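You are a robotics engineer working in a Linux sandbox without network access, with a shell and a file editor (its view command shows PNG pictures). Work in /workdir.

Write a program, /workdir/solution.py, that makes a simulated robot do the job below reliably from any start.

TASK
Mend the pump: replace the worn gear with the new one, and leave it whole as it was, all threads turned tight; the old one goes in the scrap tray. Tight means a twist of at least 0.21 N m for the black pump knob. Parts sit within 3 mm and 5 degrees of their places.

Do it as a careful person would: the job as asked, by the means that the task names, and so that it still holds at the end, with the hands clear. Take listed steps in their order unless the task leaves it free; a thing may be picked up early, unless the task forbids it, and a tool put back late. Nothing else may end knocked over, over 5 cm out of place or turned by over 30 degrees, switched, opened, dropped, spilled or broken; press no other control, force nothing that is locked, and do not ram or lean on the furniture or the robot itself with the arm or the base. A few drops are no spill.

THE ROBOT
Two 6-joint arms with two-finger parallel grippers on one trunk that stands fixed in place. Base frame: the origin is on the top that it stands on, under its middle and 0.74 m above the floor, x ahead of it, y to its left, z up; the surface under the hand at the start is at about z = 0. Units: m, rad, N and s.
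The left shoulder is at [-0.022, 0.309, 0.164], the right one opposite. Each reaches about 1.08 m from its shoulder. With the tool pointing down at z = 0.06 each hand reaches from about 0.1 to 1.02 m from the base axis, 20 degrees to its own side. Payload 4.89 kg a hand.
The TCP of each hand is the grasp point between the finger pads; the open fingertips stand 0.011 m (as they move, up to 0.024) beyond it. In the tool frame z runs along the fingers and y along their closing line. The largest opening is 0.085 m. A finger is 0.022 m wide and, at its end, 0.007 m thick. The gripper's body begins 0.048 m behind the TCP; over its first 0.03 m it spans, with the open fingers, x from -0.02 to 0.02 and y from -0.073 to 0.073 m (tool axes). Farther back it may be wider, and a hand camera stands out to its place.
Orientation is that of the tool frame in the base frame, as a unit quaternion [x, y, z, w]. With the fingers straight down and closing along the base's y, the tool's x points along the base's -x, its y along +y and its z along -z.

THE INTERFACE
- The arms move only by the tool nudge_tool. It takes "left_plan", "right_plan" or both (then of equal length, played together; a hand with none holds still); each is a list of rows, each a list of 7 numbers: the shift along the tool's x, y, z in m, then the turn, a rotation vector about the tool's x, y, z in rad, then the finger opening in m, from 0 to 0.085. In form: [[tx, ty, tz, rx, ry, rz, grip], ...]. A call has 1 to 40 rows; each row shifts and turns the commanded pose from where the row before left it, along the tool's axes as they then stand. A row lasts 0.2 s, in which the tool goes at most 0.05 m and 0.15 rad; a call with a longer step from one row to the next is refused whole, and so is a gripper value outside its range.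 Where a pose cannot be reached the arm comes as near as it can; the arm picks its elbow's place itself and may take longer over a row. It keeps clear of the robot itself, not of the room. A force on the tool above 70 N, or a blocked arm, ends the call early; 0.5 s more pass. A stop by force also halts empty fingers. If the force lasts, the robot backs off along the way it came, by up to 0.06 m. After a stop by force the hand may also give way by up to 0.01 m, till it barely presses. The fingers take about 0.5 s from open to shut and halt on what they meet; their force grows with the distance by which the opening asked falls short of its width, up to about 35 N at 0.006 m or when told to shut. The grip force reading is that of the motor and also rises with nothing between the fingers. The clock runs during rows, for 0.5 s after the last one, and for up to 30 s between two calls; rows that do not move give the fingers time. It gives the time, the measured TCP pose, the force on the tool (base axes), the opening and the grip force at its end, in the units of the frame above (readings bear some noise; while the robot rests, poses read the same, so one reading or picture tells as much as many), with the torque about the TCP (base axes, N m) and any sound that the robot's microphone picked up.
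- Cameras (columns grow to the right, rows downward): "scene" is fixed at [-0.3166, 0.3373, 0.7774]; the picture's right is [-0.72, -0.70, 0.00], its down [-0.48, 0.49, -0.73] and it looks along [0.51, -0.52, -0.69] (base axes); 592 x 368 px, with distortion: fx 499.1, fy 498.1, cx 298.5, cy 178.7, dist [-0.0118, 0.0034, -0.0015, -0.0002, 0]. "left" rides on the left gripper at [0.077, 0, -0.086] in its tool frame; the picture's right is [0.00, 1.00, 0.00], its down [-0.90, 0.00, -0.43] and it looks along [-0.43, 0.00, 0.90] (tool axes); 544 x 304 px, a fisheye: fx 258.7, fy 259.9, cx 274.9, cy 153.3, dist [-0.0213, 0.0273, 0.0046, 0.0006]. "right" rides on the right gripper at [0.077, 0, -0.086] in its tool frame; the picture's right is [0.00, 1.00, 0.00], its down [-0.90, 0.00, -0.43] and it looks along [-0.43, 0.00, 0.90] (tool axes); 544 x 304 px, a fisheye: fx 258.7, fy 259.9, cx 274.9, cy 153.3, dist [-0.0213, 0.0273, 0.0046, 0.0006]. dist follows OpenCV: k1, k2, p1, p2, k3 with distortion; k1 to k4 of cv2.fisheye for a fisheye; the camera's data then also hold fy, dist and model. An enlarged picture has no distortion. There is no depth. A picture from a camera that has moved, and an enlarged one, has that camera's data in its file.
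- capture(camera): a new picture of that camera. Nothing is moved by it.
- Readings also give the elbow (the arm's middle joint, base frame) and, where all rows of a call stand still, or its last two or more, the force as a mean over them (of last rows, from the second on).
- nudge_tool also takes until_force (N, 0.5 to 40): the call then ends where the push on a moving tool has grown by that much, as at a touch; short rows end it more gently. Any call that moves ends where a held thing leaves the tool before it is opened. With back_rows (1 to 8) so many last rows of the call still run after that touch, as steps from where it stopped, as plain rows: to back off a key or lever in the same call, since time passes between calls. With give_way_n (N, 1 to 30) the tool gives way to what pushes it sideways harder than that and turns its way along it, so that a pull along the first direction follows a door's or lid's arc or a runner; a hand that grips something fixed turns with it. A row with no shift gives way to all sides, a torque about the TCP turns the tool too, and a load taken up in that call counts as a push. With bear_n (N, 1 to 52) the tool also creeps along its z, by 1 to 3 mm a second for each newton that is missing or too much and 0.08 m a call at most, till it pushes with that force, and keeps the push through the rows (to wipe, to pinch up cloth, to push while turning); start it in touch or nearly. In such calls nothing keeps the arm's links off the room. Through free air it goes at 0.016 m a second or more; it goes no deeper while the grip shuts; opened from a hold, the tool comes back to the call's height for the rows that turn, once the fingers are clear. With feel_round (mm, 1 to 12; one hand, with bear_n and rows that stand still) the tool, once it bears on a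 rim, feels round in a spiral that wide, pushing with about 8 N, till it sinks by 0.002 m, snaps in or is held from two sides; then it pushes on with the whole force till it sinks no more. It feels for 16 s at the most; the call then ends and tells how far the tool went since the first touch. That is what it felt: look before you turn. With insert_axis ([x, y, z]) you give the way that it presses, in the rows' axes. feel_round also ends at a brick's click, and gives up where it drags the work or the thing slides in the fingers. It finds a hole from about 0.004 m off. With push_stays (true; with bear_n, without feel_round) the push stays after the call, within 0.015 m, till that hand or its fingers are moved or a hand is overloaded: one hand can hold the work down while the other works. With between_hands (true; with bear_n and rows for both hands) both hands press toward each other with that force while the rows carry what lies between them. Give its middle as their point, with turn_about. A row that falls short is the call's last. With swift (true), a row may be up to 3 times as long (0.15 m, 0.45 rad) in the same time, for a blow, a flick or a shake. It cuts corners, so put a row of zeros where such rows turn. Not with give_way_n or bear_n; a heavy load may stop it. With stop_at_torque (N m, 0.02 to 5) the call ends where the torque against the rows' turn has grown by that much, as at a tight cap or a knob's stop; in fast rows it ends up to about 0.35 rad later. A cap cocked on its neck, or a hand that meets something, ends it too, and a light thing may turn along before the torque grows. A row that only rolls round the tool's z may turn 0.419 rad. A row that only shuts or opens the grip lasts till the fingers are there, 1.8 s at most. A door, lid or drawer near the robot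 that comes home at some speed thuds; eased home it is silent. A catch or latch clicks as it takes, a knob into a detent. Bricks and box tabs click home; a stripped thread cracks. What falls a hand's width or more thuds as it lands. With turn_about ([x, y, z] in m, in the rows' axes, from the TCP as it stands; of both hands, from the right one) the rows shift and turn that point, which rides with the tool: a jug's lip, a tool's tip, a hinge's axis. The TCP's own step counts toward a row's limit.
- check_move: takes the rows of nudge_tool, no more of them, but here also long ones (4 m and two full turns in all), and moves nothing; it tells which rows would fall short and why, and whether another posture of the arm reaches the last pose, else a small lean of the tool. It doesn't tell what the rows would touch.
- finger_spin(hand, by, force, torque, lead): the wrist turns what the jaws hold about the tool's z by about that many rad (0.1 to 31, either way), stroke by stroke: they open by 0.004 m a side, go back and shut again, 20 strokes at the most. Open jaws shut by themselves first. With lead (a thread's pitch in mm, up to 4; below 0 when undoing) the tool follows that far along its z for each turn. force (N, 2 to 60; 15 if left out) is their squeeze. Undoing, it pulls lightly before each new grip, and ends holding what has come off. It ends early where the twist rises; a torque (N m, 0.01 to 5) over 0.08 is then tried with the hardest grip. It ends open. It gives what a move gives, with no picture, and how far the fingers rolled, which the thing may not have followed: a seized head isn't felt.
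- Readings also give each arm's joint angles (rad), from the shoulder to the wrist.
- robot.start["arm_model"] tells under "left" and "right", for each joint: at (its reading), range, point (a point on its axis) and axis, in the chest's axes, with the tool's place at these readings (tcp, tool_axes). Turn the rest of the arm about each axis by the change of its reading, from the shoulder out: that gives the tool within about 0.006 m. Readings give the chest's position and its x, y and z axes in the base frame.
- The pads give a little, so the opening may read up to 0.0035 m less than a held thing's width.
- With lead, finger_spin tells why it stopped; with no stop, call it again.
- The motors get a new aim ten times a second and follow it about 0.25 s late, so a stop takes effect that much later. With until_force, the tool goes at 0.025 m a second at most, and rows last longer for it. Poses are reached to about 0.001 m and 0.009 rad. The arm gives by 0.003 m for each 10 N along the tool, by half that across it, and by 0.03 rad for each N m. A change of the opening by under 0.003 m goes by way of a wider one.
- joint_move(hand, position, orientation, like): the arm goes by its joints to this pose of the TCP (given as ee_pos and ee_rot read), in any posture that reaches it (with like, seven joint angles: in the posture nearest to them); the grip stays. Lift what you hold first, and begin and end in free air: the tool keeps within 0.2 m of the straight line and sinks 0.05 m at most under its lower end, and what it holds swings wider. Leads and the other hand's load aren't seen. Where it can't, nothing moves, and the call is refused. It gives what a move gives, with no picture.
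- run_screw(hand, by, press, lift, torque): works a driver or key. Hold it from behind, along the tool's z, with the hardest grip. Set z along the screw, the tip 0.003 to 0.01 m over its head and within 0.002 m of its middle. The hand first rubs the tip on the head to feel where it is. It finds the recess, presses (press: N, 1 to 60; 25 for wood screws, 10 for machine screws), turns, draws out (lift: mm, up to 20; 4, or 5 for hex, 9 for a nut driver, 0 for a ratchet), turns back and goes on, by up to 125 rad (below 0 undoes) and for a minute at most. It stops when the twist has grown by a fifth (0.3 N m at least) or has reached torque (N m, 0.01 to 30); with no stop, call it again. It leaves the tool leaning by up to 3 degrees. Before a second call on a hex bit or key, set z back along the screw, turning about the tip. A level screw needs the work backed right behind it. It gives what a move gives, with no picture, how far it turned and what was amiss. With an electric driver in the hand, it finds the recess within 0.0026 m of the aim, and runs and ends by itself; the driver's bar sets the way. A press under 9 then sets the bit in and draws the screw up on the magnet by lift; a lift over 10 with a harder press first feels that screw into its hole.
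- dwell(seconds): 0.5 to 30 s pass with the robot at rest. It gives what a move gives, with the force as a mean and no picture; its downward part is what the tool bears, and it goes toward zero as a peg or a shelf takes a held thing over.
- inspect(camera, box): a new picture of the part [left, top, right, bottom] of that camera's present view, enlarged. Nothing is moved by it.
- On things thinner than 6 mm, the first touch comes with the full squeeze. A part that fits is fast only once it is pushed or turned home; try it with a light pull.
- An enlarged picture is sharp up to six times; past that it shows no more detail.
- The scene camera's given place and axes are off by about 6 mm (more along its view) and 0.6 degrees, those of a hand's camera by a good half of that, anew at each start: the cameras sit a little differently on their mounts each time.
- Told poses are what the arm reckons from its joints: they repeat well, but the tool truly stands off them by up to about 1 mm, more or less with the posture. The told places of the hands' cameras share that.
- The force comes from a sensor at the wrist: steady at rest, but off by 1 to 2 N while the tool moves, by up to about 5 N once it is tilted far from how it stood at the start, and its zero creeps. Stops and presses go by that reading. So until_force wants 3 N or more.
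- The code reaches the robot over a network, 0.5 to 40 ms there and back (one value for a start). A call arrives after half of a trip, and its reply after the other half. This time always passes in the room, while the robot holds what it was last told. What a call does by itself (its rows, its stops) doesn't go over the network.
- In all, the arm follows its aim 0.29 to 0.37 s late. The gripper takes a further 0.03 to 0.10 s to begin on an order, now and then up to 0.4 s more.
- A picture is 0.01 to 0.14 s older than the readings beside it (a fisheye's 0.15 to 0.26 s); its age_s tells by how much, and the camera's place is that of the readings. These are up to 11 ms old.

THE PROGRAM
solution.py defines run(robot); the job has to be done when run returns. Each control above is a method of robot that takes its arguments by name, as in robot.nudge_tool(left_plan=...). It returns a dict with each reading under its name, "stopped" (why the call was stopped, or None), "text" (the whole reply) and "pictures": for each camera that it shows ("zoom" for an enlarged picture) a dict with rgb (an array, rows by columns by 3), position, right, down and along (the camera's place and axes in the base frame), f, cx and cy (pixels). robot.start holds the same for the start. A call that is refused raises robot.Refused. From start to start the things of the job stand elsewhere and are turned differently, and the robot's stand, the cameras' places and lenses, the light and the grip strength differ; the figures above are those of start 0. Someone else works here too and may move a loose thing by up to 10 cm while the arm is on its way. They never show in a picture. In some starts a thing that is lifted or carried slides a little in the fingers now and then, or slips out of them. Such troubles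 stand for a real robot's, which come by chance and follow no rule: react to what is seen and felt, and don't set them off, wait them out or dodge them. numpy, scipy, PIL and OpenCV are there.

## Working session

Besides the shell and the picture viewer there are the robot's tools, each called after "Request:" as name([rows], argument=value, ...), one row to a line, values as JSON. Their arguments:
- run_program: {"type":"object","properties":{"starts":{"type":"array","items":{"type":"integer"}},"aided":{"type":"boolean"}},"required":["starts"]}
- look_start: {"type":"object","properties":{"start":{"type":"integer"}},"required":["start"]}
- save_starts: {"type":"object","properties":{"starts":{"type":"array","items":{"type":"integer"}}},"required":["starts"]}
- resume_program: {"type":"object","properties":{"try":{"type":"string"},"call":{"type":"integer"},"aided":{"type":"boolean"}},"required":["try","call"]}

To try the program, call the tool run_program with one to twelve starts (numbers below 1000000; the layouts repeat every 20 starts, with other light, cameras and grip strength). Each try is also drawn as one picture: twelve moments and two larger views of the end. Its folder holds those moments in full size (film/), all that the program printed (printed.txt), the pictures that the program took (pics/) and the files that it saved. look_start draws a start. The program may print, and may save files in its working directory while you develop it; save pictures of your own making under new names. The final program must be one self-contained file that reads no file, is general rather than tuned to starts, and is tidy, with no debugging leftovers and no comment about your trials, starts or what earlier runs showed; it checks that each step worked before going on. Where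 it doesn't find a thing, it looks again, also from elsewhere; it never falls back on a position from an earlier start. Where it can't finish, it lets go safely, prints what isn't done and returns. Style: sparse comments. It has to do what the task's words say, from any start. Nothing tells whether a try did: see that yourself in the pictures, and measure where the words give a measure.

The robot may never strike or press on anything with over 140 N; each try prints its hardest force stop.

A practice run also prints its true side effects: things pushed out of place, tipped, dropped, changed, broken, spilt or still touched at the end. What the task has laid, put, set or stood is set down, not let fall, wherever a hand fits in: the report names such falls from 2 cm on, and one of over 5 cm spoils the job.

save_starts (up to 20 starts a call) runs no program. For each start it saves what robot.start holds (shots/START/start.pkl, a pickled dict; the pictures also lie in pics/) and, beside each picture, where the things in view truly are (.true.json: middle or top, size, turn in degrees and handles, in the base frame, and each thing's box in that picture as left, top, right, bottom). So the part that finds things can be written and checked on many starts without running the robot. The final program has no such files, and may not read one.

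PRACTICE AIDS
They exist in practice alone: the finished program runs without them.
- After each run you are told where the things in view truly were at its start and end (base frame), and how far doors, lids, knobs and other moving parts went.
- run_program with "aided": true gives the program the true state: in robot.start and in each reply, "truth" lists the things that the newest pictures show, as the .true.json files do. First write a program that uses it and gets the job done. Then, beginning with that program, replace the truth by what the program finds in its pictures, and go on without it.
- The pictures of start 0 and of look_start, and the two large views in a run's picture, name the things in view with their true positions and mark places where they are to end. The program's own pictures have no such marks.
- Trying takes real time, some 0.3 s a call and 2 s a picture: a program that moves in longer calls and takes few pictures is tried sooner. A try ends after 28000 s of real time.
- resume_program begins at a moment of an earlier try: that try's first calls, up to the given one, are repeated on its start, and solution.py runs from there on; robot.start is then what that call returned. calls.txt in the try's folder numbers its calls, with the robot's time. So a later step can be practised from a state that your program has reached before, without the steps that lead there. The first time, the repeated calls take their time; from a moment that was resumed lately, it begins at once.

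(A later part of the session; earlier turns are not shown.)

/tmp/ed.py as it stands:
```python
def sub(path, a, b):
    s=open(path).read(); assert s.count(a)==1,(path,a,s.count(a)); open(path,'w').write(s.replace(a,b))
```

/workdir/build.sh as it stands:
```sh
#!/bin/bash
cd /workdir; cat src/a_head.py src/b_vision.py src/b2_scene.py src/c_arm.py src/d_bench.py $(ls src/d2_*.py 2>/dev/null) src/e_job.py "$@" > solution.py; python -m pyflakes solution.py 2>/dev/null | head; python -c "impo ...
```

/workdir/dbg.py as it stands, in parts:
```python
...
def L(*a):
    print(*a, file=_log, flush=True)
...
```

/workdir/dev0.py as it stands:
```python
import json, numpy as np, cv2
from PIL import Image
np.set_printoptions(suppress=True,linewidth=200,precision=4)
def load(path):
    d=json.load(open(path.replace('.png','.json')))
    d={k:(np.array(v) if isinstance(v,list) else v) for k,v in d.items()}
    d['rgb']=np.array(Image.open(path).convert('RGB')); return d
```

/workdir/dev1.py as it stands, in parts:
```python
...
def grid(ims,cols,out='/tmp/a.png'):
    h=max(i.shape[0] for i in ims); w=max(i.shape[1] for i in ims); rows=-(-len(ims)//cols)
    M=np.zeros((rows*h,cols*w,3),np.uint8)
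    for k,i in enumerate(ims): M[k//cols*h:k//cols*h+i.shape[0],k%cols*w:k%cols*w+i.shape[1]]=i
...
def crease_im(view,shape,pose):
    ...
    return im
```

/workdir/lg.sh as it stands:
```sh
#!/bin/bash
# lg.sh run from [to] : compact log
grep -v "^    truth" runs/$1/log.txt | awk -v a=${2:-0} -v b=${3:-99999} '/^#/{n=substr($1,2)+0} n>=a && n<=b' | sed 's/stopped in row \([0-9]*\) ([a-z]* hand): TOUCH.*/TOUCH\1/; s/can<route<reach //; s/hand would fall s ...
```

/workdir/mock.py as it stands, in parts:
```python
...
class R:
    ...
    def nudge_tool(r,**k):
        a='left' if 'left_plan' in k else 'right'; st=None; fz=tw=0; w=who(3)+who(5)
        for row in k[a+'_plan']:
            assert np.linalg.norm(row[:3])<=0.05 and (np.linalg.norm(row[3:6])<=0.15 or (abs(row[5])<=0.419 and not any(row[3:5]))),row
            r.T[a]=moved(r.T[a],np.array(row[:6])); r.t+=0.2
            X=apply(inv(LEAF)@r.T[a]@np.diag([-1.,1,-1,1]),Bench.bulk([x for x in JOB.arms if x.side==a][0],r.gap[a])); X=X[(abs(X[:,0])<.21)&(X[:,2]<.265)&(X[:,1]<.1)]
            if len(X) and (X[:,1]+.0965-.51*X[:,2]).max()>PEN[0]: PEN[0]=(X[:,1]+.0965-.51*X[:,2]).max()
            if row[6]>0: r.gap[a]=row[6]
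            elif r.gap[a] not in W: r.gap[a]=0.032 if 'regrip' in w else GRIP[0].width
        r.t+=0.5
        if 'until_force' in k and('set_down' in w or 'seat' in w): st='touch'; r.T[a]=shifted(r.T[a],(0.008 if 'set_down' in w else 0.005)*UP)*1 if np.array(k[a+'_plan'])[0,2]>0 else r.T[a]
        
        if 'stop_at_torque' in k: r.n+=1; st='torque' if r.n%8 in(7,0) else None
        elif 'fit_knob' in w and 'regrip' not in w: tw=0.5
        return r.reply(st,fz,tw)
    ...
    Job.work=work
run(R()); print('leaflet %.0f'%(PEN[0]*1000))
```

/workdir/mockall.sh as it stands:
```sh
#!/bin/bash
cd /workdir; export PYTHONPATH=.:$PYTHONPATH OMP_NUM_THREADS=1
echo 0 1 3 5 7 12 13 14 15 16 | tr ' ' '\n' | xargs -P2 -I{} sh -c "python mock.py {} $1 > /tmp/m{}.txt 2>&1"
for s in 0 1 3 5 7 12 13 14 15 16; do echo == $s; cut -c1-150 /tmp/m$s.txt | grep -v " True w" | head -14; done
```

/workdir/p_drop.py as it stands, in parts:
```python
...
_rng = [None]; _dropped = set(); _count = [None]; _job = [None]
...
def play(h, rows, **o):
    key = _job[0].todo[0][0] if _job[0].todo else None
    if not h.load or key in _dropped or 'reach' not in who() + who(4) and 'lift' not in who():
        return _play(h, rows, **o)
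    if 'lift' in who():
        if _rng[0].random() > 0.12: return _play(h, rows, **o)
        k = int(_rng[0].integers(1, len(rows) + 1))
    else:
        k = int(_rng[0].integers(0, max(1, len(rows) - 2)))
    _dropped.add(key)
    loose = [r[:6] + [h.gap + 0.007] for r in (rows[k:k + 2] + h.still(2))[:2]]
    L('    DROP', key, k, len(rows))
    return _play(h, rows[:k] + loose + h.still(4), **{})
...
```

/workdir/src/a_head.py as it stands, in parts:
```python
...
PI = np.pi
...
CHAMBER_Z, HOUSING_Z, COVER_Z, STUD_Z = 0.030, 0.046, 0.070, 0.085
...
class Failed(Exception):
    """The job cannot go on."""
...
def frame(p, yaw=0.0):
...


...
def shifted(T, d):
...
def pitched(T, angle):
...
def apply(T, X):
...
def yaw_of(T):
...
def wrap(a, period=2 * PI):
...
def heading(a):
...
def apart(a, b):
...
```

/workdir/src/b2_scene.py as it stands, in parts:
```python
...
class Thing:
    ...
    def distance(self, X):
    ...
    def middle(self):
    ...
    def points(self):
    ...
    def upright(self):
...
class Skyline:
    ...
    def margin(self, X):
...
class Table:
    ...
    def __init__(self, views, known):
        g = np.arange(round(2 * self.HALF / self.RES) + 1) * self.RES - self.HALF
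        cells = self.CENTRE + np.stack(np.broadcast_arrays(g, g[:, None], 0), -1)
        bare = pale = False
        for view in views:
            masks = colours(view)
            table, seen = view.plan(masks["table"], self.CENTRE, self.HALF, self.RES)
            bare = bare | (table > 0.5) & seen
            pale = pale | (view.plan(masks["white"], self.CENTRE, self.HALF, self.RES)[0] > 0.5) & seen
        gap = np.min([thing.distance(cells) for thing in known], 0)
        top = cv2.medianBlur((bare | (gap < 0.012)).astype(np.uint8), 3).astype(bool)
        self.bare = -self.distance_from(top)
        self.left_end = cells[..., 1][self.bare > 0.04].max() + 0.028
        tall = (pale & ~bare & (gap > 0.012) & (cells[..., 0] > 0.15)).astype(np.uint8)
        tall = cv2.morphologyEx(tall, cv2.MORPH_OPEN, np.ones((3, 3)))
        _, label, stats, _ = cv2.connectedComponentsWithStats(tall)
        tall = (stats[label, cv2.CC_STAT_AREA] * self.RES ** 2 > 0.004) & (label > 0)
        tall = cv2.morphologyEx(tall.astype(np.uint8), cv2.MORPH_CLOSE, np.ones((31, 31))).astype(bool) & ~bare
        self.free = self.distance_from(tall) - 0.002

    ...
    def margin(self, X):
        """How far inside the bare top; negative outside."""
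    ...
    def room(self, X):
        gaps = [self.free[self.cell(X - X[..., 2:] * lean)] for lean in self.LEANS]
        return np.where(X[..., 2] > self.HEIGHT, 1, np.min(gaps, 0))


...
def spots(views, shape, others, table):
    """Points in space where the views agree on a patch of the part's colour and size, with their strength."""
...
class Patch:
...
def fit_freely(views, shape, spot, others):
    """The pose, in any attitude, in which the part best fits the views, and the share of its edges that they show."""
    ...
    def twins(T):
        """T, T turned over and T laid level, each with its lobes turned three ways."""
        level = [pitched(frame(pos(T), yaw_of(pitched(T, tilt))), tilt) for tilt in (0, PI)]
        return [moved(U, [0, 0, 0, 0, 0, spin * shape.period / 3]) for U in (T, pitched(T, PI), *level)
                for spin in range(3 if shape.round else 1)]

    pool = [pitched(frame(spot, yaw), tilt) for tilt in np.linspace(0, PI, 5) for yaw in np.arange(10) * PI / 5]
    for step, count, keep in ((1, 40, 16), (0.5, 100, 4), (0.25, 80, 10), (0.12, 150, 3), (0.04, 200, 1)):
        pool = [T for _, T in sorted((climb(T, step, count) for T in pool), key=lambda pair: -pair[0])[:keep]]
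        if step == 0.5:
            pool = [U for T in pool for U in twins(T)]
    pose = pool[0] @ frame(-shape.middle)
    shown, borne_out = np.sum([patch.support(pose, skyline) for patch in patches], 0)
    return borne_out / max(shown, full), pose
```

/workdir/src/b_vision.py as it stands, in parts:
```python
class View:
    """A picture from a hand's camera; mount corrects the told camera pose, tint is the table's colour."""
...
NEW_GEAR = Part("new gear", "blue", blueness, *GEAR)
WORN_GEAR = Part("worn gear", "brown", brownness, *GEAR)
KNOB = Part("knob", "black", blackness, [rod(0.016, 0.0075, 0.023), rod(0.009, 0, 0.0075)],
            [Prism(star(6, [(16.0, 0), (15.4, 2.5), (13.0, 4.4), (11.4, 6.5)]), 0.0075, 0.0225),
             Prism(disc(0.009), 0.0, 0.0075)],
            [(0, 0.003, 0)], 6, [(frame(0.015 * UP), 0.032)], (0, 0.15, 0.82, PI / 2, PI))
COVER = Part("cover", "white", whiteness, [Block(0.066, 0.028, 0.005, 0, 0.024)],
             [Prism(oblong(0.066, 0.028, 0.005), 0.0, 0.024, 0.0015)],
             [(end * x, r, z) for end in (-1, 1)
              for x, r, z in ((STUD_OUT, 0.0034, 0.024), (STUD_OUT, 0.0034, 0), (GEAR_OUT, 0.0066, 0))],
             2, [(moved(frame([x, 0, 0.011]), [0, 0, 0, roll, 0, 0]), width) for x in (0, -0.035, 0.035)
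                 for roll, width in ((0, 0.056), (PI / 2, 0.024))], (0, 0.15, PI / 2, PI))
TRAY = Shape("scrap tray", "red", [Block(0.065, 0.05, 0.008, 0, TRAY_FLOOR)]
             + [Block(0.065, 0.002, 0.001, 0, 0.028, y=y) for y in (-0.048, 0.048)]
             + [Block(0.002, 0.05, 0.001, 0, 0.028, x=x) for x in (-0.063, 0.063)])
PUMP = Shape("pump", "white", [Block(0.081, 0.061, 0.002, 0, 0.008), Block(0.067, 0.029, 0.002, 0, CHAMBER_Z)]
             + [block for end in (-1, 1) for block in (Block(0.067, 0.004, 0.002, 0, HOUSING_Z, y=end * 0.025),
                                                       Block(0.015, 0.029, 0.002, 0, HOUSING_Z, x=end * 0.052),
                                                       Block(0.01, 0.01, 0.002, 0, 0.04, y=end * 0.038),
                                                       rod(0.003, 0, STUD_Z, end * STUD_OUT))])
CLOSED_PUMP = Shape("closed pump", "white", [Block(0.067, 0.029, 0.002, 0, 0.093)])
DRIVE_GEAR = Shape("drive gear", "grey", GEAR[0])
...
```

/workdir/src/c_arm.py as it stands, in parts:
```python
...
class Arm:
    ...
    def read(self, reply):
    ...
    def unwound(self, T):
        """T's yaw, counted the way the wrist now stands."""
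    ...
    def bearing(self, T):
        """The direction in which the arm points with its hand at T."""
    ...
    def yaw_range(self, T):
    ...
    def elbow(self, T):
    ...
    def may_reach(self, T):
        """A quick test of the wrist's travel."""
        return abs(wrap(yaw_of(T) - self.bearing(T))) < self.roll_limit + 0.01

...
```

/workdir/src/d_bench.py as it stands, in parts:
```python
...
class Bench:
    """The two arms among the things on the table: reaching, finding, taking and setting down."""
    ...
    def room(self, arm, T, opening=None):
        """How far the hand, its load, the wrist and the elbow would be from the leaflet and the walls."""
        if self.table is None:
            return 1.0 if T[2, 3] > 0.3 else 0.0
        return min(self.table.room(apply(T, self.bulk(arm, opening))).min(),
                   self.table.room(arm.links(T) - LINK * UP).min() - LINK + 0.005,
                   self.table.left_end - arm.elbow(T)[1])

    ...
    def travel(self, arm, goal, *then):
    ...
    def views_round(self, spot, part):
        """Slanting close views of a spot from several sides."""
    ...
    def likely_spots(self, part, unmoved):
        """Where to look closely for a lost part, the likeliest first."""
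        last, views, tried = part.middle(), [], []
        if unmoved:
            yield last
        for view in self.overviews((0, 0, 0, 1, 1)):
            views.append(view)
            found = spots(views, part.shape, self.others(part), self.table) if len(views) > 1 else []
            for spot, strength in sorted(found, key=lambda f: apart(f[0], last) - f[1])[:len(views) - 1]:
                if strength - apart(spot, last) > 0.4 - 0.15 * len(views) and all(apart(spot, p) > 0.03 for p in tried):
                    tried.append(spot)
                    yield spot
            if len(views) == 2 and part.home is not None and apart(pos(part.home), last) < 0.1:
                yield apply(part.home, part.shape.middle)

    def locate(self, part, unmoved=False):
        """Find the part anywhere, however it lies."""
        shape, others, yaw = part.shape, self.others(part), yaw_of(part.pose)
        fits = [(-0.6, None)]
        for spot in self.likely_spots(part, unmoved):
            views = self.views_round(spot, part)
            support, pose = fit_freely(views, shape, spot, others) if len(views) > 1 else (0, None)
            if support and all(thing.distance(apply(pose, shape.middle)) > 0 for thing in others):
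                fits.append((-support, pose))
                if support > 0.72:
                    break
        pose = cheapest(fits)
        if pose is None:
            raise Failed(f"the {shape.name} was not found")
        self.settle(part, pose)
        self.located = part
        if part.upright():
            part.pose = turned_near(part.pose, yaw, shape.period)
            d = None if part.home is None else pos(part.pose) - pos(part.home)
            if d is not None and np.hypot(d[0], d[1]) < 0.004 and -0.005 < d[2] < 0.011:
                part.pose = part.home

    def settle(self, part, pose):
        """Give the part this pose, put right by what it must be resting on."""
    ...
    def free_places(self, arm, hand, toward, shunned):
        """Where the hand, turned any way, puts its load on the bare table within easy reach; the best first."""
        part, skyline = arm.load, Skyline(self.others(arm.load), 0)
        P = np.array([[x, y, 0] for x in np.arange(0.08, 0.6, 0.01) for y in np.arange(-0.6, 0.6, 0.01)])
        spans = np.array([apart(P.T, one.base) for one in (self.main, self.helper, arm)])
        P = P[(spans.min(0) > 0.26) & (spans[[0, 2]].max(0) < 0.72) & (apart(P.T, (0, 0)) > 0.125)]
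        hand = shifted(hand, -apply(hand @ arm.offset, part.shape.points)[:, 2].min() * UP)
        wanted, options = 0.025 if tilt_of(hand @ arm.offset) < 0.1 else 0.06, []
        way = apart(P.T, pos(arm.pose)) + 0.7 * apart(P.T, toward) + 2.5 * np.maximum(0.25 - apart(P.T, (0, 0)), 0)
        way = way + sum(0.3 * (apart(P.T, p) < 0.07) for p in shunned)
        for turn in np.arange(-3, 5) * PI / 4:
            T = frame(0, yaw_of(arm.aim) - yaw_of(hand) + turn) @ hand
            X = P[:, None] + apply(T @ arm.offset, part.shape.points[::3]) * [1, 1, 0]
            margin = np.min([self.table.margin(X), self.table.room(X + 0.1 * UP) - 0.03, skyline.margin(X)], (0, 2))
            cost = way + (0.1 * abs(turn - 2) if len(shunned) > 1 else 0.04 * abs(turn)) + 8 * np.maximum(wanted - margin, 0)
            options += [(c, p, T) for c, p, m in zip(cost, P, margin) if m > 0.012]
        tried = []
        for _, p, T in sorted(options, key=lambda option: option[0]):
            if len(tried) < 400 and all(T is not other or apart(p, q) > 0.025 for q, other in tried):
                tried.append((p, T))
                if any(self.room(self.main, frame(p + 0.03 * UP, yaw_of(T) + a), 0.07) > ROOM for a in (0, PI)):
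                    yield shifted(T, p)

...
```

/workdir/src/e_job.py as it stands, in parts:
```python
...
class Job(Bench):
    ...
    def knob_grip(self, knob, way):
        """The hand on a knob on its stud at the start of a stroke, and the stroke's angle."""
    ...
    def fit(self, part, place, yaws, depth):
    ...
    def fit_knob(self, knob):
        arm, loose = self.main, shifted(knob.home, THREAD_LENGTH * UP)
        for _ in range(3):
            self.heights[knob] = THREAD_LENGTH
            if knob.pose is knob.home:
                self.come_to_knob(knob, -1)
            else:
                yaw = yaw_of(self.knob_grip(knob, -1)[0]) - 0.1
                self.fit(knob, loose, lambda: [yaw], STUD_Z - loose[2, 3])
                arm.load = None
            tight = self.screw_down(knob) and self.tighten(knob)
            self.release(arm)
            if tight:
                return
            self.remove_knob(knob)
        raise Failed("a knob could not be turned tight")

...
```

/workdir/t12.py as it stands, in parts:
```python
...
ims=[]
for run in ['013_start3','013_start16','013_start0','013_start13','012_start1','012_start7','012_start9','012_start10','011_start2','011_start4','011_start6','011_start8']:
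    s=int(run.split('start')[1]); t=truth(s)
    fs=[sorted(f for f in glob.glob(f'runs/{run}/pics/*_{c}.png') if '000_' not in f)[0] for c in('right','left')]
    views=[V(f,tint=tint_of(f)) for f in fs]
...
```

```bash
cd /workdir; W=170 ./lg.sh 014_start13 165 | grep -v "views_round\|refine\|match " | sed 's/play<//' | grep -n "FLIP\|fit_freely\|true:\|set_grip\|stopped\|TOUCH\|spots" | cut -c1-175 | head -50; W=230 ./lg.sh 014_start13 352 | tail -14
```

```text
1: fit_freely fit_freely<locate<clear_off #169 cover n4 spot [420. 128. 12.] -> 0.62 [409.6 114. 67. ] y89.8 t90.1 axis [-0.01 -1. -0. ] mid [409.52 102.03 66.97]
2: true: [([0.41, 0.101, 0.066], 90.0, 90)]
4: spots likely_spots<locate<clear_off #172 cover [(array([88., 700., 24.]), 0.5), (array([-68., -308., 12.]), 0.26), (array([412., 104., 48.]), 0.26), (array([-80., -380.,
7: spots likely_spots<locate<clear_off #176 cover [(array([136., 700., 24.]), 0.47), (array([-68., -308., 12.]), 0.26), (array([412., 100., 48.]), 0.25), (array([-80., -380
12: spots likely_spots<locate<clear_off #200 cover [(array([84., 700., 24.]), 0.48), (array([-68., -288., 12.]), 0.28), (array([412., 100., 48.]), 0.24), (array([668., -456.
16: fit_freely fit_freely<locate<clear_off #230 cover n3 spot [-68. -288. 12.] -> 0.34 [-109.1 -279.6 36.3] y-62.0 t56.2 axis [0.83 0.01 0.56] mid [-99.15 -279.52 43.02]
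17: true: [([0.41, 0.101, 0.066], 90.0, 90)]
18: FLIP seen right
23:#236 t402 r set_grip<grasp<pick | [408.7 113.8 72.3] y90.1 t63.1 u1.57 gap55.9 f[1.1 -2.6 -1.8] tw-0.07 
27:#241 t411 r feel<set_down<set_aside | [400. 74.5 24.2] y90.1 t27.0 u1.57 gap55.9 f[-0.7 1. -1.3] tw-0.05 TOUCH5
28:#242 t412 r set_grip<release<set_down | [400. 74.5 24.2] y90.1 t27.0 u1.57 gap70.8 f[-0.8 1. 0.7] tw-0.06 
30: FLIP [400. 79.9 0. ] y89.9 t0.0
32: fit_freely fit_freely<locate<clear_off #256 cover n4 spot [400. 79.9 12. ] -> 0.81 [400.1 81.1 24.5] y96.8 t178.3 axis [0.03 0. -1. ] mid [400.49 81.16 12.51]
33: true: []
34: FLIP seen right
40:#265 t450 r set_grip<grasp<pick | [280.3 63.6 71.4] y90.3 t0.1 u1.58 gap12.0 f[-0.3 -0. 0.4] tw-0.02 
43:#269 t460 r feel<set_down<put_in_tray | [288.5 349.4 45.4] y90.3 t0.2 u1.58 gap12.0 f[0.2 0.2 1.1] tw-0.02 TOUCH9
44:#270 t461 r set_grip<release<set_down | [288.5 349.4 45.3] y90.3 t0.2 u1.58 gap26.5 f[-0.1 0.2 0.5] tw-0.02 
50:#279 t472 r set_grip<grasp<pick | [186.2 132.7 42.5] y90.3 t0.3 u1.58 gap12.0 f[0. -0.1 1. ] tw-0.01 
54:#285 t480 r feel<seat<fit | [280.4 63.7 72.6] y97.7 t0.0 u1.71 gap12.0 f[0.6 -0.2 1.1] tw0.02 TOUCH6
55:#286 t481 r set_grip<release<fit_gear | [280.4 63.6 72.5] y97.7 t0.2 u1.71 gap26.5 f[0.6 -0. 0.5] tw0.03 
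58: fit_freely fit_freely<locate<pick #302 cover n4 spot [400.49 81.16 12. ] -> 0.85 [400. 81. 24.5] y130.4 t179.2 axis [0.01 0. -1. ] mid [400.19 81.1 12.52]
59: true: []
64:#308 t514 r set_grip<grasp<pick | [400.3 86.9 26.4] y-89.8 t26.2 u-1.57 gap55.9 f[0.6 -1.2 1.8] tw0.00 
68:#313 t524 r feel<set_down<set_aside | [410.1 -73.1 72.1] y-89.8 t64.2 u-1.57 gap55.9 f[-1.9 1.4 -2. ] tw-0.27 TOUCH5
69:#314 t525 r set_grip<release<set_down | [410.1 -73.2 72. ] y-89.8 t64.2 u-1.57 gap70.8 f[-1.9 1.6 -0.1] tw-0.25 
72: fit_freely fit_freely<locate<fetch #328 cover n4 spot [409.99 -59.17 66.09] -> 0.69 [410.3 -69.9 66.7] y-89.7 t90.0 axis [-0.01 1. 0. ] mid [410.18 -57.94 66.69]
73: true: [([0.41, -0.059, 0.066], 90.0, 90)]
76: spots likely_spots<locate<fetch #334 cover [(array([416., -56., 24.]), 0.39), (array([64., 700., 24.]), 0.36), (array([476., 96., 96.]), 0.32), (array([112., 592., 96.])
77: fit_freely fit_freely<locate<fetch #346 cover n4 spot [416. -56. 24.] -> 0.64 [410.4 -69.7 66.9] y90.8 t89.9 axis [-0.01 1. 0. ] mid [410.29 -57.68 66.88]
78: true: [([0.41, -0.059, 0.066], 90.0, 90)]
80: spots likely_spots<locate<fetch #349 cover [(array([68., 700., 24.]), 0.5), (array([408., -60., 48.]), 0.36), (array([-72., -308., 12.]), 0.28)]
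83: spots likely_spots<locate<fetch #353 cover [(array([64., 700., 24.]), 0.49), (array([412., -64., 60.]), 0.39), (array([-72., -308., 12.]), 0.28), (array([668., -456., 84
#352 t595 l go<reach<overviews | [329.6 239.8 419.6] y0.1 t16.0 u0.00 gap85.1 f[0.2 0.1 0.3] tw-0.01 elb [-0.056, 0.428] [-0.055, 0.436]
 spots likely_spots<locate<fetch #353 cover [(array([64., 700., 24.]), 0.49), (array([412., -64., 60.]), 0.39), (array([-72., -308., 12.]), 0.28), (array([668., -456., 84.]), 0.26), (array([732., 20., 12.]), 0.2)]
#354 t599 l go<make_way<reach | [329.9 300. 599.8] y0.1 t0.3 u0.00 gap85.1 f[-0.6 0.5 0.5] tw-0.04 elb [-0.061, 0.407] [-0.06, 0.415]
 no right row 3, 4 (row 3: joint 3 at its end (1 is at the shoulder); short by 0.226 m and 
 (2 refusals)
#358 t603 r go<reach<views_round | [598.3 168.8 311.7] y-47.8 t0.1 u-0.83 gap85.1 f[0. 0.2 0.3] tw-0.01 
#361 t607 r go<reach<views_round | [548.2 -60.9 311.4] y23.4 t0.2 u0.41 gap85.1 f[0.3 -0.1 0.2] tw-0.01 
#364 t609 r go<reach<views_round | [676.1 -136.4 311.6] y69.5 t0.3 u1.21 gap85.1 f[0.2 0.2 0.3] tw0.01 stopped in row 9 (right hand): the force on the tool passed its limit at 70 N (the readings are from after the stop); the comma
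#365 t610 r go<withdraw<<module> | [676. -136.3 311.7] y69.4 t0.3 u1.21 gap85.1 f[0.3 0.4 0.1] tw0.01 {'stops so far': '1, the hardest at 70 N'} 
#366 t611 l go<withdraw<<module> | [329.7 299.9 599.9] y0.1 t0.3 u0.00 gap85.1 f[0.2 0.4 -0.2] tw-0.02 {'stops so far': '1, the hardest at 70 N'} elb [-0.06, 0.407] [-0.06, 0.415]
```

```bash
cd /workdir && W=200 ./lg.sh 014_start0 486 | sed 's/play<//' | tail -45
```

```text
#486 t913 r go<reach | [250.2 0.5 90.2] y-117.6 t0.3 u-2.05 gap52.0 f[0.6 0.2 0.1] tw0.02 
 match look<pick<fetch #487 knob 0.85 [250.4 -0.6 0. ] y10.0 t0.0
 refine look<pick<fetch #487 knob 0.87 [250.3 -0.7 -0. ] y9.2 t0.0
#488 t915 r go<grasp | [249.9 -0.7 68.7] y-117.6 t0.3 u-2.05 gap51.6 f[0.4 0.4 0.4] tw0.01 
#489 t917 r feel<grasp | [249.8 -0.6 28.6] y-118.2 t0.3 u-2.06 gap51.6 f[0.8 0.1 0.5] tw0.03 
#490 t918 r go<grasp | [249.7 -0.6 28.6] y-118.2 t0.3 u-2.06 gap52.0 f[0.8 0.2 0.6] tw0.03 
#491 t920 r set_grip<grasp | [249.7 -0.6 28.7] y-118.2 t0.3 u-2.06 gap31.2 f[0.8 0.2 0.6] tw0.02 
#492 t921 r feel<lift | [249.9 -0.9 40.9] y-118.2 t0.3 u-2.06 gap31.2 f[0.4 -0.1 -0.4] tw-0.01 
 DROP fit and tighten the second knob 45 50
#494 t930 r go<reach | [233. -57.3 126.6] y150.5 t0.5 u2.63 gap31.2 f[0.7 0.7 -0.2] tw0.00 
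#495 t933 r go<reach | [229.9 -69.2 128.1] y-153.5 t0.4 u3.60 gap0.0 f[0.3 0.4 -0. ] tw0.02 
#496 t934 r go<lose_load | [229.9 -69.2 128.1] y-153.5 t0.4 u3.60 gap0.0 f[0.3 0.3 -0.1] tw0.01 {'heard': 'thud'} 
#497 t936 r go<after_slip | [229.5 -69.2 178.5] y-153.5 t0.4 u3.60 gap0.0 f[0.4 0. -0.1] tw0.00 
#499 t943 r go<reach | [330.1 -240.5 420.1] y0.1 t16.3 u0.00 gap85.2 f[1.1 -0.1 0.4] tw0.02 
#502 t946 r go<reach | [330. -30.1 420.3] y0.0 t25.7 u-0.00 gap85.2 f[0.6 0.1 1.1] tw-0.03 
 spots likely_spots<locate<after_slip #503 knob [(array([484., -700., 48.]), 0.37), (array([416., -700., 48.]), 0.37), (array([360., -700., 48.]), 0.36), (array([84., 340., 12.]), 0.35), (array([548.,
#505 t952 r go<reach | [248. 39.3 235.2] y-99.2 t0.3 u-1.73 gap85.2 f[0.8 0. 0.3] tw0.03 
#508 t955 r go<reach | [132.4 -18. 235.5] y-27.4 t0.3 u-0.48 gap85.2 f[0.6 0.4 0.1] tw0.02 
#511 t958 r go<reach | [150.9 -146. 234.8] y44.3 t0.3 u0.77 gap85.2 f[0.5 0.3 0.1] tw0.02 
#514 t962 r go<reach | [278.4 -168.5 234.9] y115.9 t0.1 u2.02 gap85.2 f[0.6 0.1 0.1] tw0.00 
 fit_freely fit_freely<locate<after_slip #515 knob n4 spot [229.85 -69.07 85.25] -> 0.17 [274.4 -114.3 78.2] y-92.0 t52.4 axis [0.57 0.56 0.61] mid [283.02 -105.88 87.53]
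 true: [([-0.293, 0.51, -0.724], 104.0, 90), ([0.23, -0.171, 0.081], -101.0, 0)]
#517 t980 r go<reach | [330.1 150.8 419.8] y0.1 t23.1 u0.00 gap85.2 f[1. -0.6 0.9] tw-0.03 
 spots likely_spots<locate<after_slip #518 knob [(array([484., -700., 48.]), 0.37), (array([416., -700., 48.]), 0.37), (array([360., -700., 48.]), 0.36), (array([548., -700., 48.]), 0.35), (array([292
#520 t985 r go<reach | [69.1 -211.3 312.6] y-75.0 t0.3 u-1.31 gap85.2 f[0.2 0.2 0.6] tw0.02 
#523 t989 r go<reach | [287.2 -294.4 312.5] y-146.5 t0.3 u-2.56 gap85.2 f[0.9 0.1 0.4] tw0.02 
#526 t992 r go<reach | [277.1 -527.7 312.1] y141.8 t0.2 u-3.81 gap85.2 f[0.8 -0.4 0.5] tw0.01 
 fit_freely fit_freely<locate<after_slip #527 knob n3 spot [120. -404. 12.] -> 0.12 [93.7 -409.5 2.7] y-10.8 t39.1 axis [0.61 0.17 0.78] mid [102.92 -406.93 14.55]
 true: [([-0.293, 0.51, -0.724], 104.0, 90), ([0.23, -0.171, 0.081], -101.0, 0)]
#529 t1003 r go<reach | [209.6 -218.7 312.7] y-140.2 t0.3 u-2.45 gap85.2 f[0.6 0.7 0.1] tw0.00 
#532 t1007 r go<reach | [-17.8 -162.4 312.7] y-68.5 t0.4 u-1.20 gap85.2 f[0. 0.5 0.2] tw0.03 
#535 t1010 r go<reach | [-143. -359.2 313.2] y3.3 t0.0 u0.06 gap85.2 f[-0. 0.1 0. ] tw0.00 
 fit_freely fit_freely<locate<after_slip #536 knob n3 spot [56. -348. 12.] -> 0.13 [48.6 -378.4 4. ] y118.3 t37.6 axis [-0.22 0.57 0.79] mid [45.19 -369.71 16.07]
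 true: [([-0.293, 0.51, -0.724], 104.0, 90), ([0.23, -0.171, 0.081], -101.0, 0)]
#537 t1020 r go<make_way | [-42.7 -332.2 373. ] y3.3 t0.2 u0.06 gap85.2 f[0. 0.4 0.1] tw0.03 {'right hand out of reach, approached as far as the arm can': "row 4 (row 4: the arm can't take that p
#538 t1021 r go<make_way | [-40.8 -331.8 372.9] y3.3 t0.1 u0.06 gap85.2 f[0. 0. -0.1] tw0.01 {'right hand out of reach, approached as far as the arm can': "row 1 (row 1: the arm can't take that p
#539 t1022 r go<withdraw | [-40.7 -331.8 372.9] y3.3 t0.1 u0.06 gap85.2 f[0.2 0.2 -0.1] tw0.02 
#540 t1024 l go<withdraw | [330.6 299.7 600.1] y-0.0 t0.1 u0.00 gap85.2 f[0.3 -0.1 1.2] tw0.00 elb [-0.059, 0.407] [-0.059, 0.414]
```

```bash
cd /workdir && python - <<'E'
exec(open('/tmp/ed.py').read())
sub('src/b2_scene.py',"        self.left_end = cells[..., 1][self.bare > 0.04].max() + 0.028\n","        self.corner = cells[self.bare > 0.04].max(0)[:2] + 0.028\n")
sub('src/b2_scene.py',"""        return np.where(X[..., 2] > self.HEIGHT, 1, np.min(gaps, 0))
""","""        return np.minimum(np.where(X[..., 2] > self.HEIGHT, 1, np.min(gaps, 0)), (self.corner - X[..., :2]).min(-1))
""")
p='src/d_bench.py'
sub(p,"self.table.left_end - arm.elbow(T)[1])","self.table.corner[1] - arm.elbow(T)[1])")
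sub('src/c_arm.py','''        """A quick test of the wrist's travel."""
        return abs(wrap(yaw_of(T) - self.bearing(T))) < self.roll_limit + 0.01''','''        """Whether T is within the wrist's travel, and not behind the arm's base."""
        return abs(self.bearing(T)) < 1.7 and abs(wrap(yaw_of(T) - self.bearing(T))) < self.roll_limit + 0.01''')
s=open(p).read()
a=s.index("    def locate(self, part, unmoved=False):"); b=s.index("        self.settle(part, pose)\n        self.located")
s=s[:a]+'''    def examine(self, part, spot):
        """The (support, pose) of the part in close views of the spot."""
        views, others = self.views_round(spot, part), self.others(part)
        if len(views) < 2:
            return 0, None
        support, pose = fit_freely(views, part.shape, spot, others)
        return support * all(thing.distance(apply(pose, part.shape.middle)) > 0 for thing in others), pose

    def locate(self, part, unmoved=False):
        """Find the part anywhere, however it lies."""
        shape, yaw = part.shape, yaw_of(part.pose)
        for spot in self.likely_spots(part, unmoved):
            support, pose = self.examine(part, spot)
            if 0.45 < support < 0.72:
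                support, pose = max((support, pose), self.examine(part, apply(pose, shape.middle)), key=lambda f: f[0])
            if support > 0.58:
                break
        else:
            raise Failed(f"the {shape.name} was not found")
'''+s[b:]
open(p,'w').write(s)
sub(p,"last, views, tried = part.middle(), [], []","last, views, tried = part.middle(), [], []")
sub(p,"""            found = spots(views, part.shape, self.others(part), self.table) if len(views) > 1 else []
""","""            found = spots(views, part.shape, self.others(part), self.table) if len(views) > 1 else []
            found = [f for f in found if min(apart(f[0], arm.base) for arm in self.arms) > 0.1]
""")
sub(p,"""        for turn in np.arange(-3, 5) * PI / 4:
            T = frame(0, yaw_of(arm.aim) - yaw_of(hand) + turn) @ hand""","""        yaw = np.clip(arm.unwound(arm.aim), *(arm.yaw_range(arm.aim) + [0.45, -0.45]))
        for turn in np.arange(-3, 5) * PI / 4:
            T = frame(0, yaw - yaw_of(hand) + turn) @ hand""")
sub('src/e_job.py',"""                yaw = yaw_of(self.knob_grip(knob, -1)[0]) - 0.1
                self.fit(knob, loose, lambda: [yaw], STUD_Z - loose[2, 3])""","""                self.fit(knob, loose, lambda: [yaw_of(arm.aim), arm.bearing(loose)], STUD_Z - loose[2, 3])""")
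E
./build.sh dbg.py; ls runs/014_start13/pics | grep zoom | awk -F_ '$1>=244 && $1<=330' | grep png | tr '\n' ' '; python mont.py /tmp/a.png 4 0.55 $(ls runs/014_start13/pics/*zoom.png | awk -F'/' '{split($4,a,"_"); if((a[1]>=244&&a[1]<=257)||(a[1]>=316&&a[1]<=329))print}')
```

```text
1810 solution.py
261_zoom.png 264_zoom.png 267_zoom.png 286_zoom.png 289_zoom.png 292_zoom.png 295_zoom.png 299_zoom.png 316_zoom.png 324_zoom.png 
```

View /tmp/a.png

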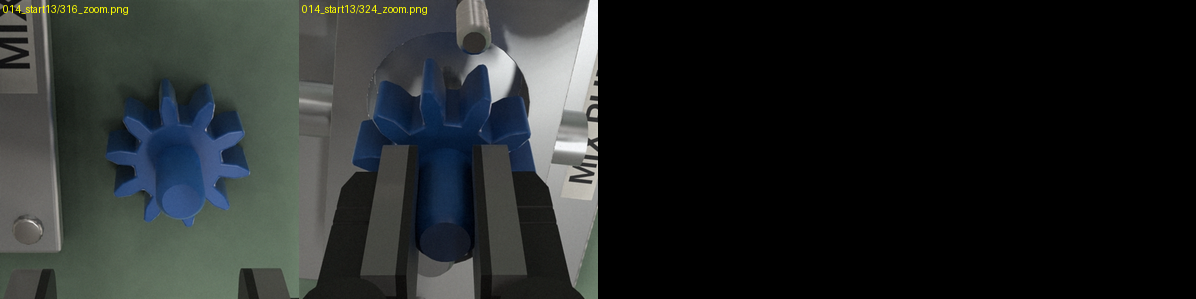

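```bash
cd /workdir && cat > t13.py <<'E'
from dev1 import *
import pickle,sys
def records(run):
    with open(f'runs/{run}/data.pkl','rb') as f:
        while 1:
            try: d=pickle.load(f)
            except EOFError: return
            vs=[]
            for v in d[2]:
                w=View.__new__(View); w.__dict__.update(v); w.rgb=cv2.imdecode(v['rgb'],1)[...,::-1].copy(); vs.append(w)
            yield d[:2]+(vs,)+d[3:]
SH={s.name:s for s in(KNOB,COVER,NEW_GEAR,WORN_GEAR,TRAY,PUMP,DRIVE_GEAR,CLOSED_PUMP)}
if __name__=='__main__':
    ims=[]
    for d in records(sys.argv[1]):
        if d[0]=='fit' and str(d[1]) in sys.argv[2:]:
            ims+=[cv2.resize(crease_im(v,SH[d[3]],d[6][1]),(330,330),interpolation=cv2.INTER_AREA) for v in d[2]]
    grid(ims,4)
E
PYTHONPATH=.:$PYTHONPATH python t13.py 014_start13 256 328
```

```text
(no output)
```

View /tmp/a.png

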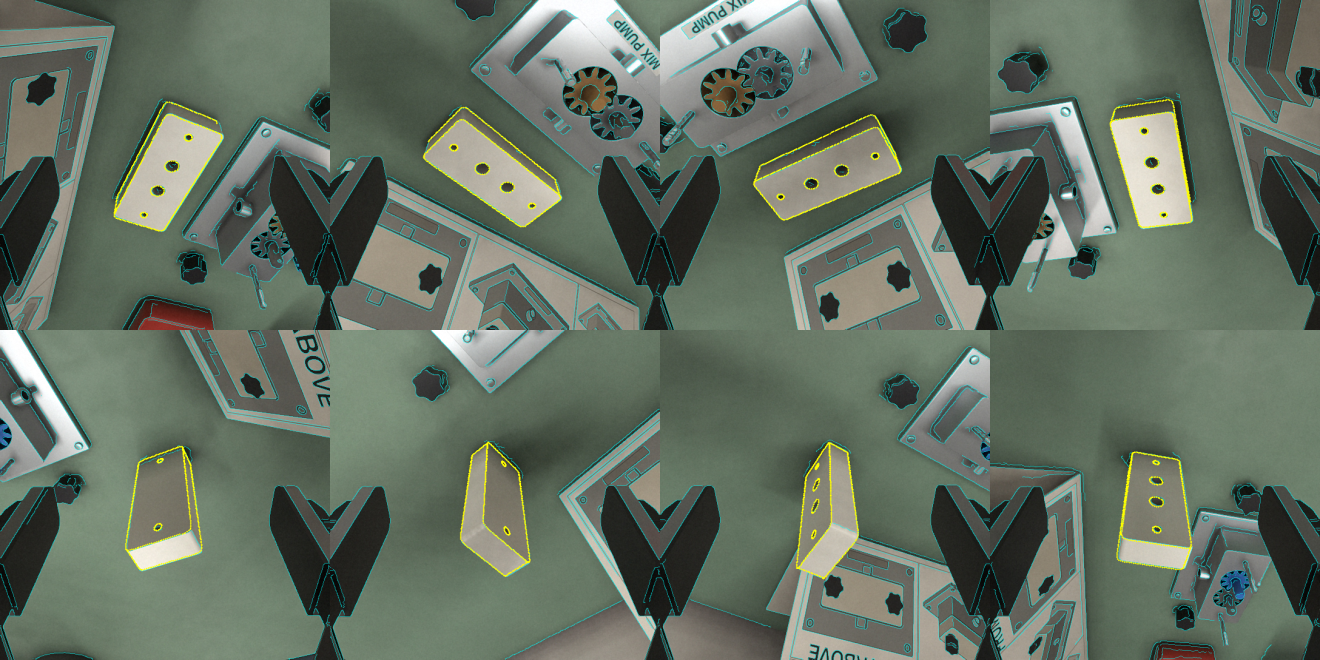

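```bash
cd /workdir && python - <<'E'
exec(open('/tmp/ed.py').read())
sub('src/b2_scene.py',"""            pool = [U for T in pool for U in twins(T)]
""","""            pool = [U for T in pool for U in twins(T)]
        elif step == 0.12:
            pool += [pitched(T, PI) for T in pool]
""")
E
cat > p_move.py <<'E'
_mv = set()
def misplace(j, thing, lo):
    for _ in range(300):
        d = heading(_rng[0].uniform(0, 7)) * _rng[0].uniform(lo, 0.1); X = thing.points() + d
        if min(t.distance(X).min() for t in j.others(thing)) > 0.02 and j.table.margin(X * [1, 1, 0]).min() > -0.0 and j.table.room(X).min() > 0.03 and min(apart(X.mean(0), a.base) for a in j.arms) > (0.2 if thing is j.tray else 0.25):
            thing.pose = shifted(thing.pose, d); L('    MISPLACE', thing.shape.name, d * 1000); print('MISPLACE', thing.shape.name, '#%d' % _n[0], (d * 1000).round()); return
_pk = Bench.pick
def pick(j, part, way=None):
    if part not in _mv and part.pose is not part.home and part.upright() and part.pose[2, 3] < 0.002 and j.todo[0][0].startswith('fit'):
        _mv.add(part)
        if _rng[0].random() < 0.3: misplace(j, part, 0.015); j.located = None
    if part is j.worn_gear and j.tray not in _mv:
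        _mv.add(j.tray)
        if _rng[0].random() < 0.7: misplace(j, j.tray, 0.03)
    return _pk(j, part, way)
Bench.pick = pick
E
sed -i "s/^    _dropped.add(key)$/    _dropped.add(key)\n    if _rng[0].random() > 0.6: return _play(h, rows, **o)/" p_drop.py
./build.sh dbg.py; ./mockall.sh 2>&1 | grep -v "False w12\|^calls" | tr '\n' ' ' | cut -c1-900; ./build.sh dbg.py p_drop.py p_move.py
```

```text
1812 solution.py
== 0 The pump is mended. leaflet -19 == 1 The pump is mended. leaflet 16 == 3 The pump is mended. leaflet -18 == 5 The pump is mended. leaflet -26 == 7 The pump is mended. leaflet -50 == 12 The pump is mended. leaflet -46 == 13 The pump is mended. leaflet -22 == 14 The pump is mended. leaflet -50 == 15 The pump is mended. leaflet -30 == 16 The pump is mended. leaflet -18 
1849 solution.py
```

```bash
cd /workdir && cp solution.py /tmp/probe.py && ./build.sh dbg.py >/dev/null && sed -i "s/PEN\[0\]=(X\[:,1\]+.0965-.51\*X\[:,2\]).max()/PEN[0]=(X[:,1]+.0965-.51*X[:,2]).max(); PEN[1:]=[who(3),X[np.argmax(X[:,1]-.51*X[:,2])]*1000,F(r.T[a])]/; s/print('leaflet %.0f'%(PEN\[0\]\*1000))/print('leaflet %.0f'%(PEN[0]*1000),*(PEN[1:] if PEN[0]>0 else []))/" mock.py && PYTHONPATH=.:$PYTHONPATH python mock.py 1 | cut -c1-170 | head; cp /tmp/probe.py solution.py
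```

```text
   right knob True w32 [ 200. -140.    0.] y-128.7 t0.0 pick [ 0.  0. 29.] y0.0 t0.0 place -129 0 t110 n64 cpu4
   right knob True w32 [340.  20.   0.] y-164.3 t0.0 pick [ 0.  0. 29.] y0.0 t0.0 place -164 0 t175 n98 cpu4
   right cover True w56 [230. 120.   0.] y-0.0 t0.0 pick [230. -20.  71.] y90.0 t0.0 place 0 0 t195 n110 cpu5
   right worn gear True w12 [230.  247.9   4. ] y72.0 t0.0 pick [230.  -36.4  72. ] y90.0 t0.0 place 90 0 t217 n125 cpu5
The pump is mended.
calls 258 robot s 448 real s 6
leaflet 16 play<feel<set_down [-158.28  -33.92   91.  ] [340.  20.  21.] y-75.4 t180.0
```

```bash
cd /workdir && python - <<'E'
exec(open('/tmp/ed.py').read())
p='src/b2_scene.py'
sub(p,"        bare = pale = False\n","        bare = pale = shown = False\n")
sub(p,"            bare = bare | (table > 0.5) & seen\n","            bare, shown = bare | (table > 0.5) & seen, shown | seen\n")
sub(p,"tall = (pale & ~bare","tall = ((pale | ~shown) & ~bare")
s=open('t12.py').read()
s=s.replace("for run in ['013_start3','013_start16','013_start0','013_start13',","for run in ['014_start3','014_start16','014_start0','014_start13',")
s=s.replace("fs=[sorted(f for f in glob.glob(f'runs/{run}/pics/*_{c}.png') if '000_' not in f)[0] for c in('right','left')]","fs=sorted(f for c in('right','left') for f in glob.glob(f'runs/{run}/pics/*_{c}.png') if '000_' not in f)[:3 if run>'014' else 2]")
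s=s.replace("'012_start1','012_start7','012_start9','012_start10','011_start2','011_start4','011_start6','011_start8']","'012_start1','012_start7','012_start9','012_start10']")
s=s.replace("grid(ims,4)","grid([cv2.resize(i,(280,280),interpolation=cv2.INTER_AREA) for i in ims],4)")
open('t12.py','w').write(s)
E
PYTHONPATH=.:$PYTHONPATH python t12.py | cut -c1-130;  ./build.sh dbg.py >/dev/null; PYTHONPATH=.:$PYTHONPATH python mock.py 1 | tail -1; ./build.sh dbg.py p_drop.py p_move.py
```

```text
014_start3 -72.0 [6. 2. 2.] [  6. -13. -11.] [ 10. -20. -23.]
014_start16 -80.0 [ 2. -6. -6.] [ -6. -10. -10.] [ -6. -15. -14.]
014_start0 -90.0 [ 7. -6. -6.] [ 2. -6.  2.] [ -6.  -6. -10.]
014_start13 -83.0 [10. 10. 10.] [10.  6.  2.] [10.  2. -6.]
012_start1 -101.0 [ 7. -6.  2.] [ -8. -10.   2.] [-14. -16.   2.]
012_start7 -78.0 [10.  6.  4.] [10. -6. -6.] [ 10. -10. -13.]
012_start9 -93.0 [ 2.  2. -6.] [  2. -23.  -6.] [-10. -32.  -6.]
012_start10 -85.0 [-30.   2.  -6.] [-39. -10.  -6.] [-26. -10. -14.]
leaflet -19
1849 solution.py
```

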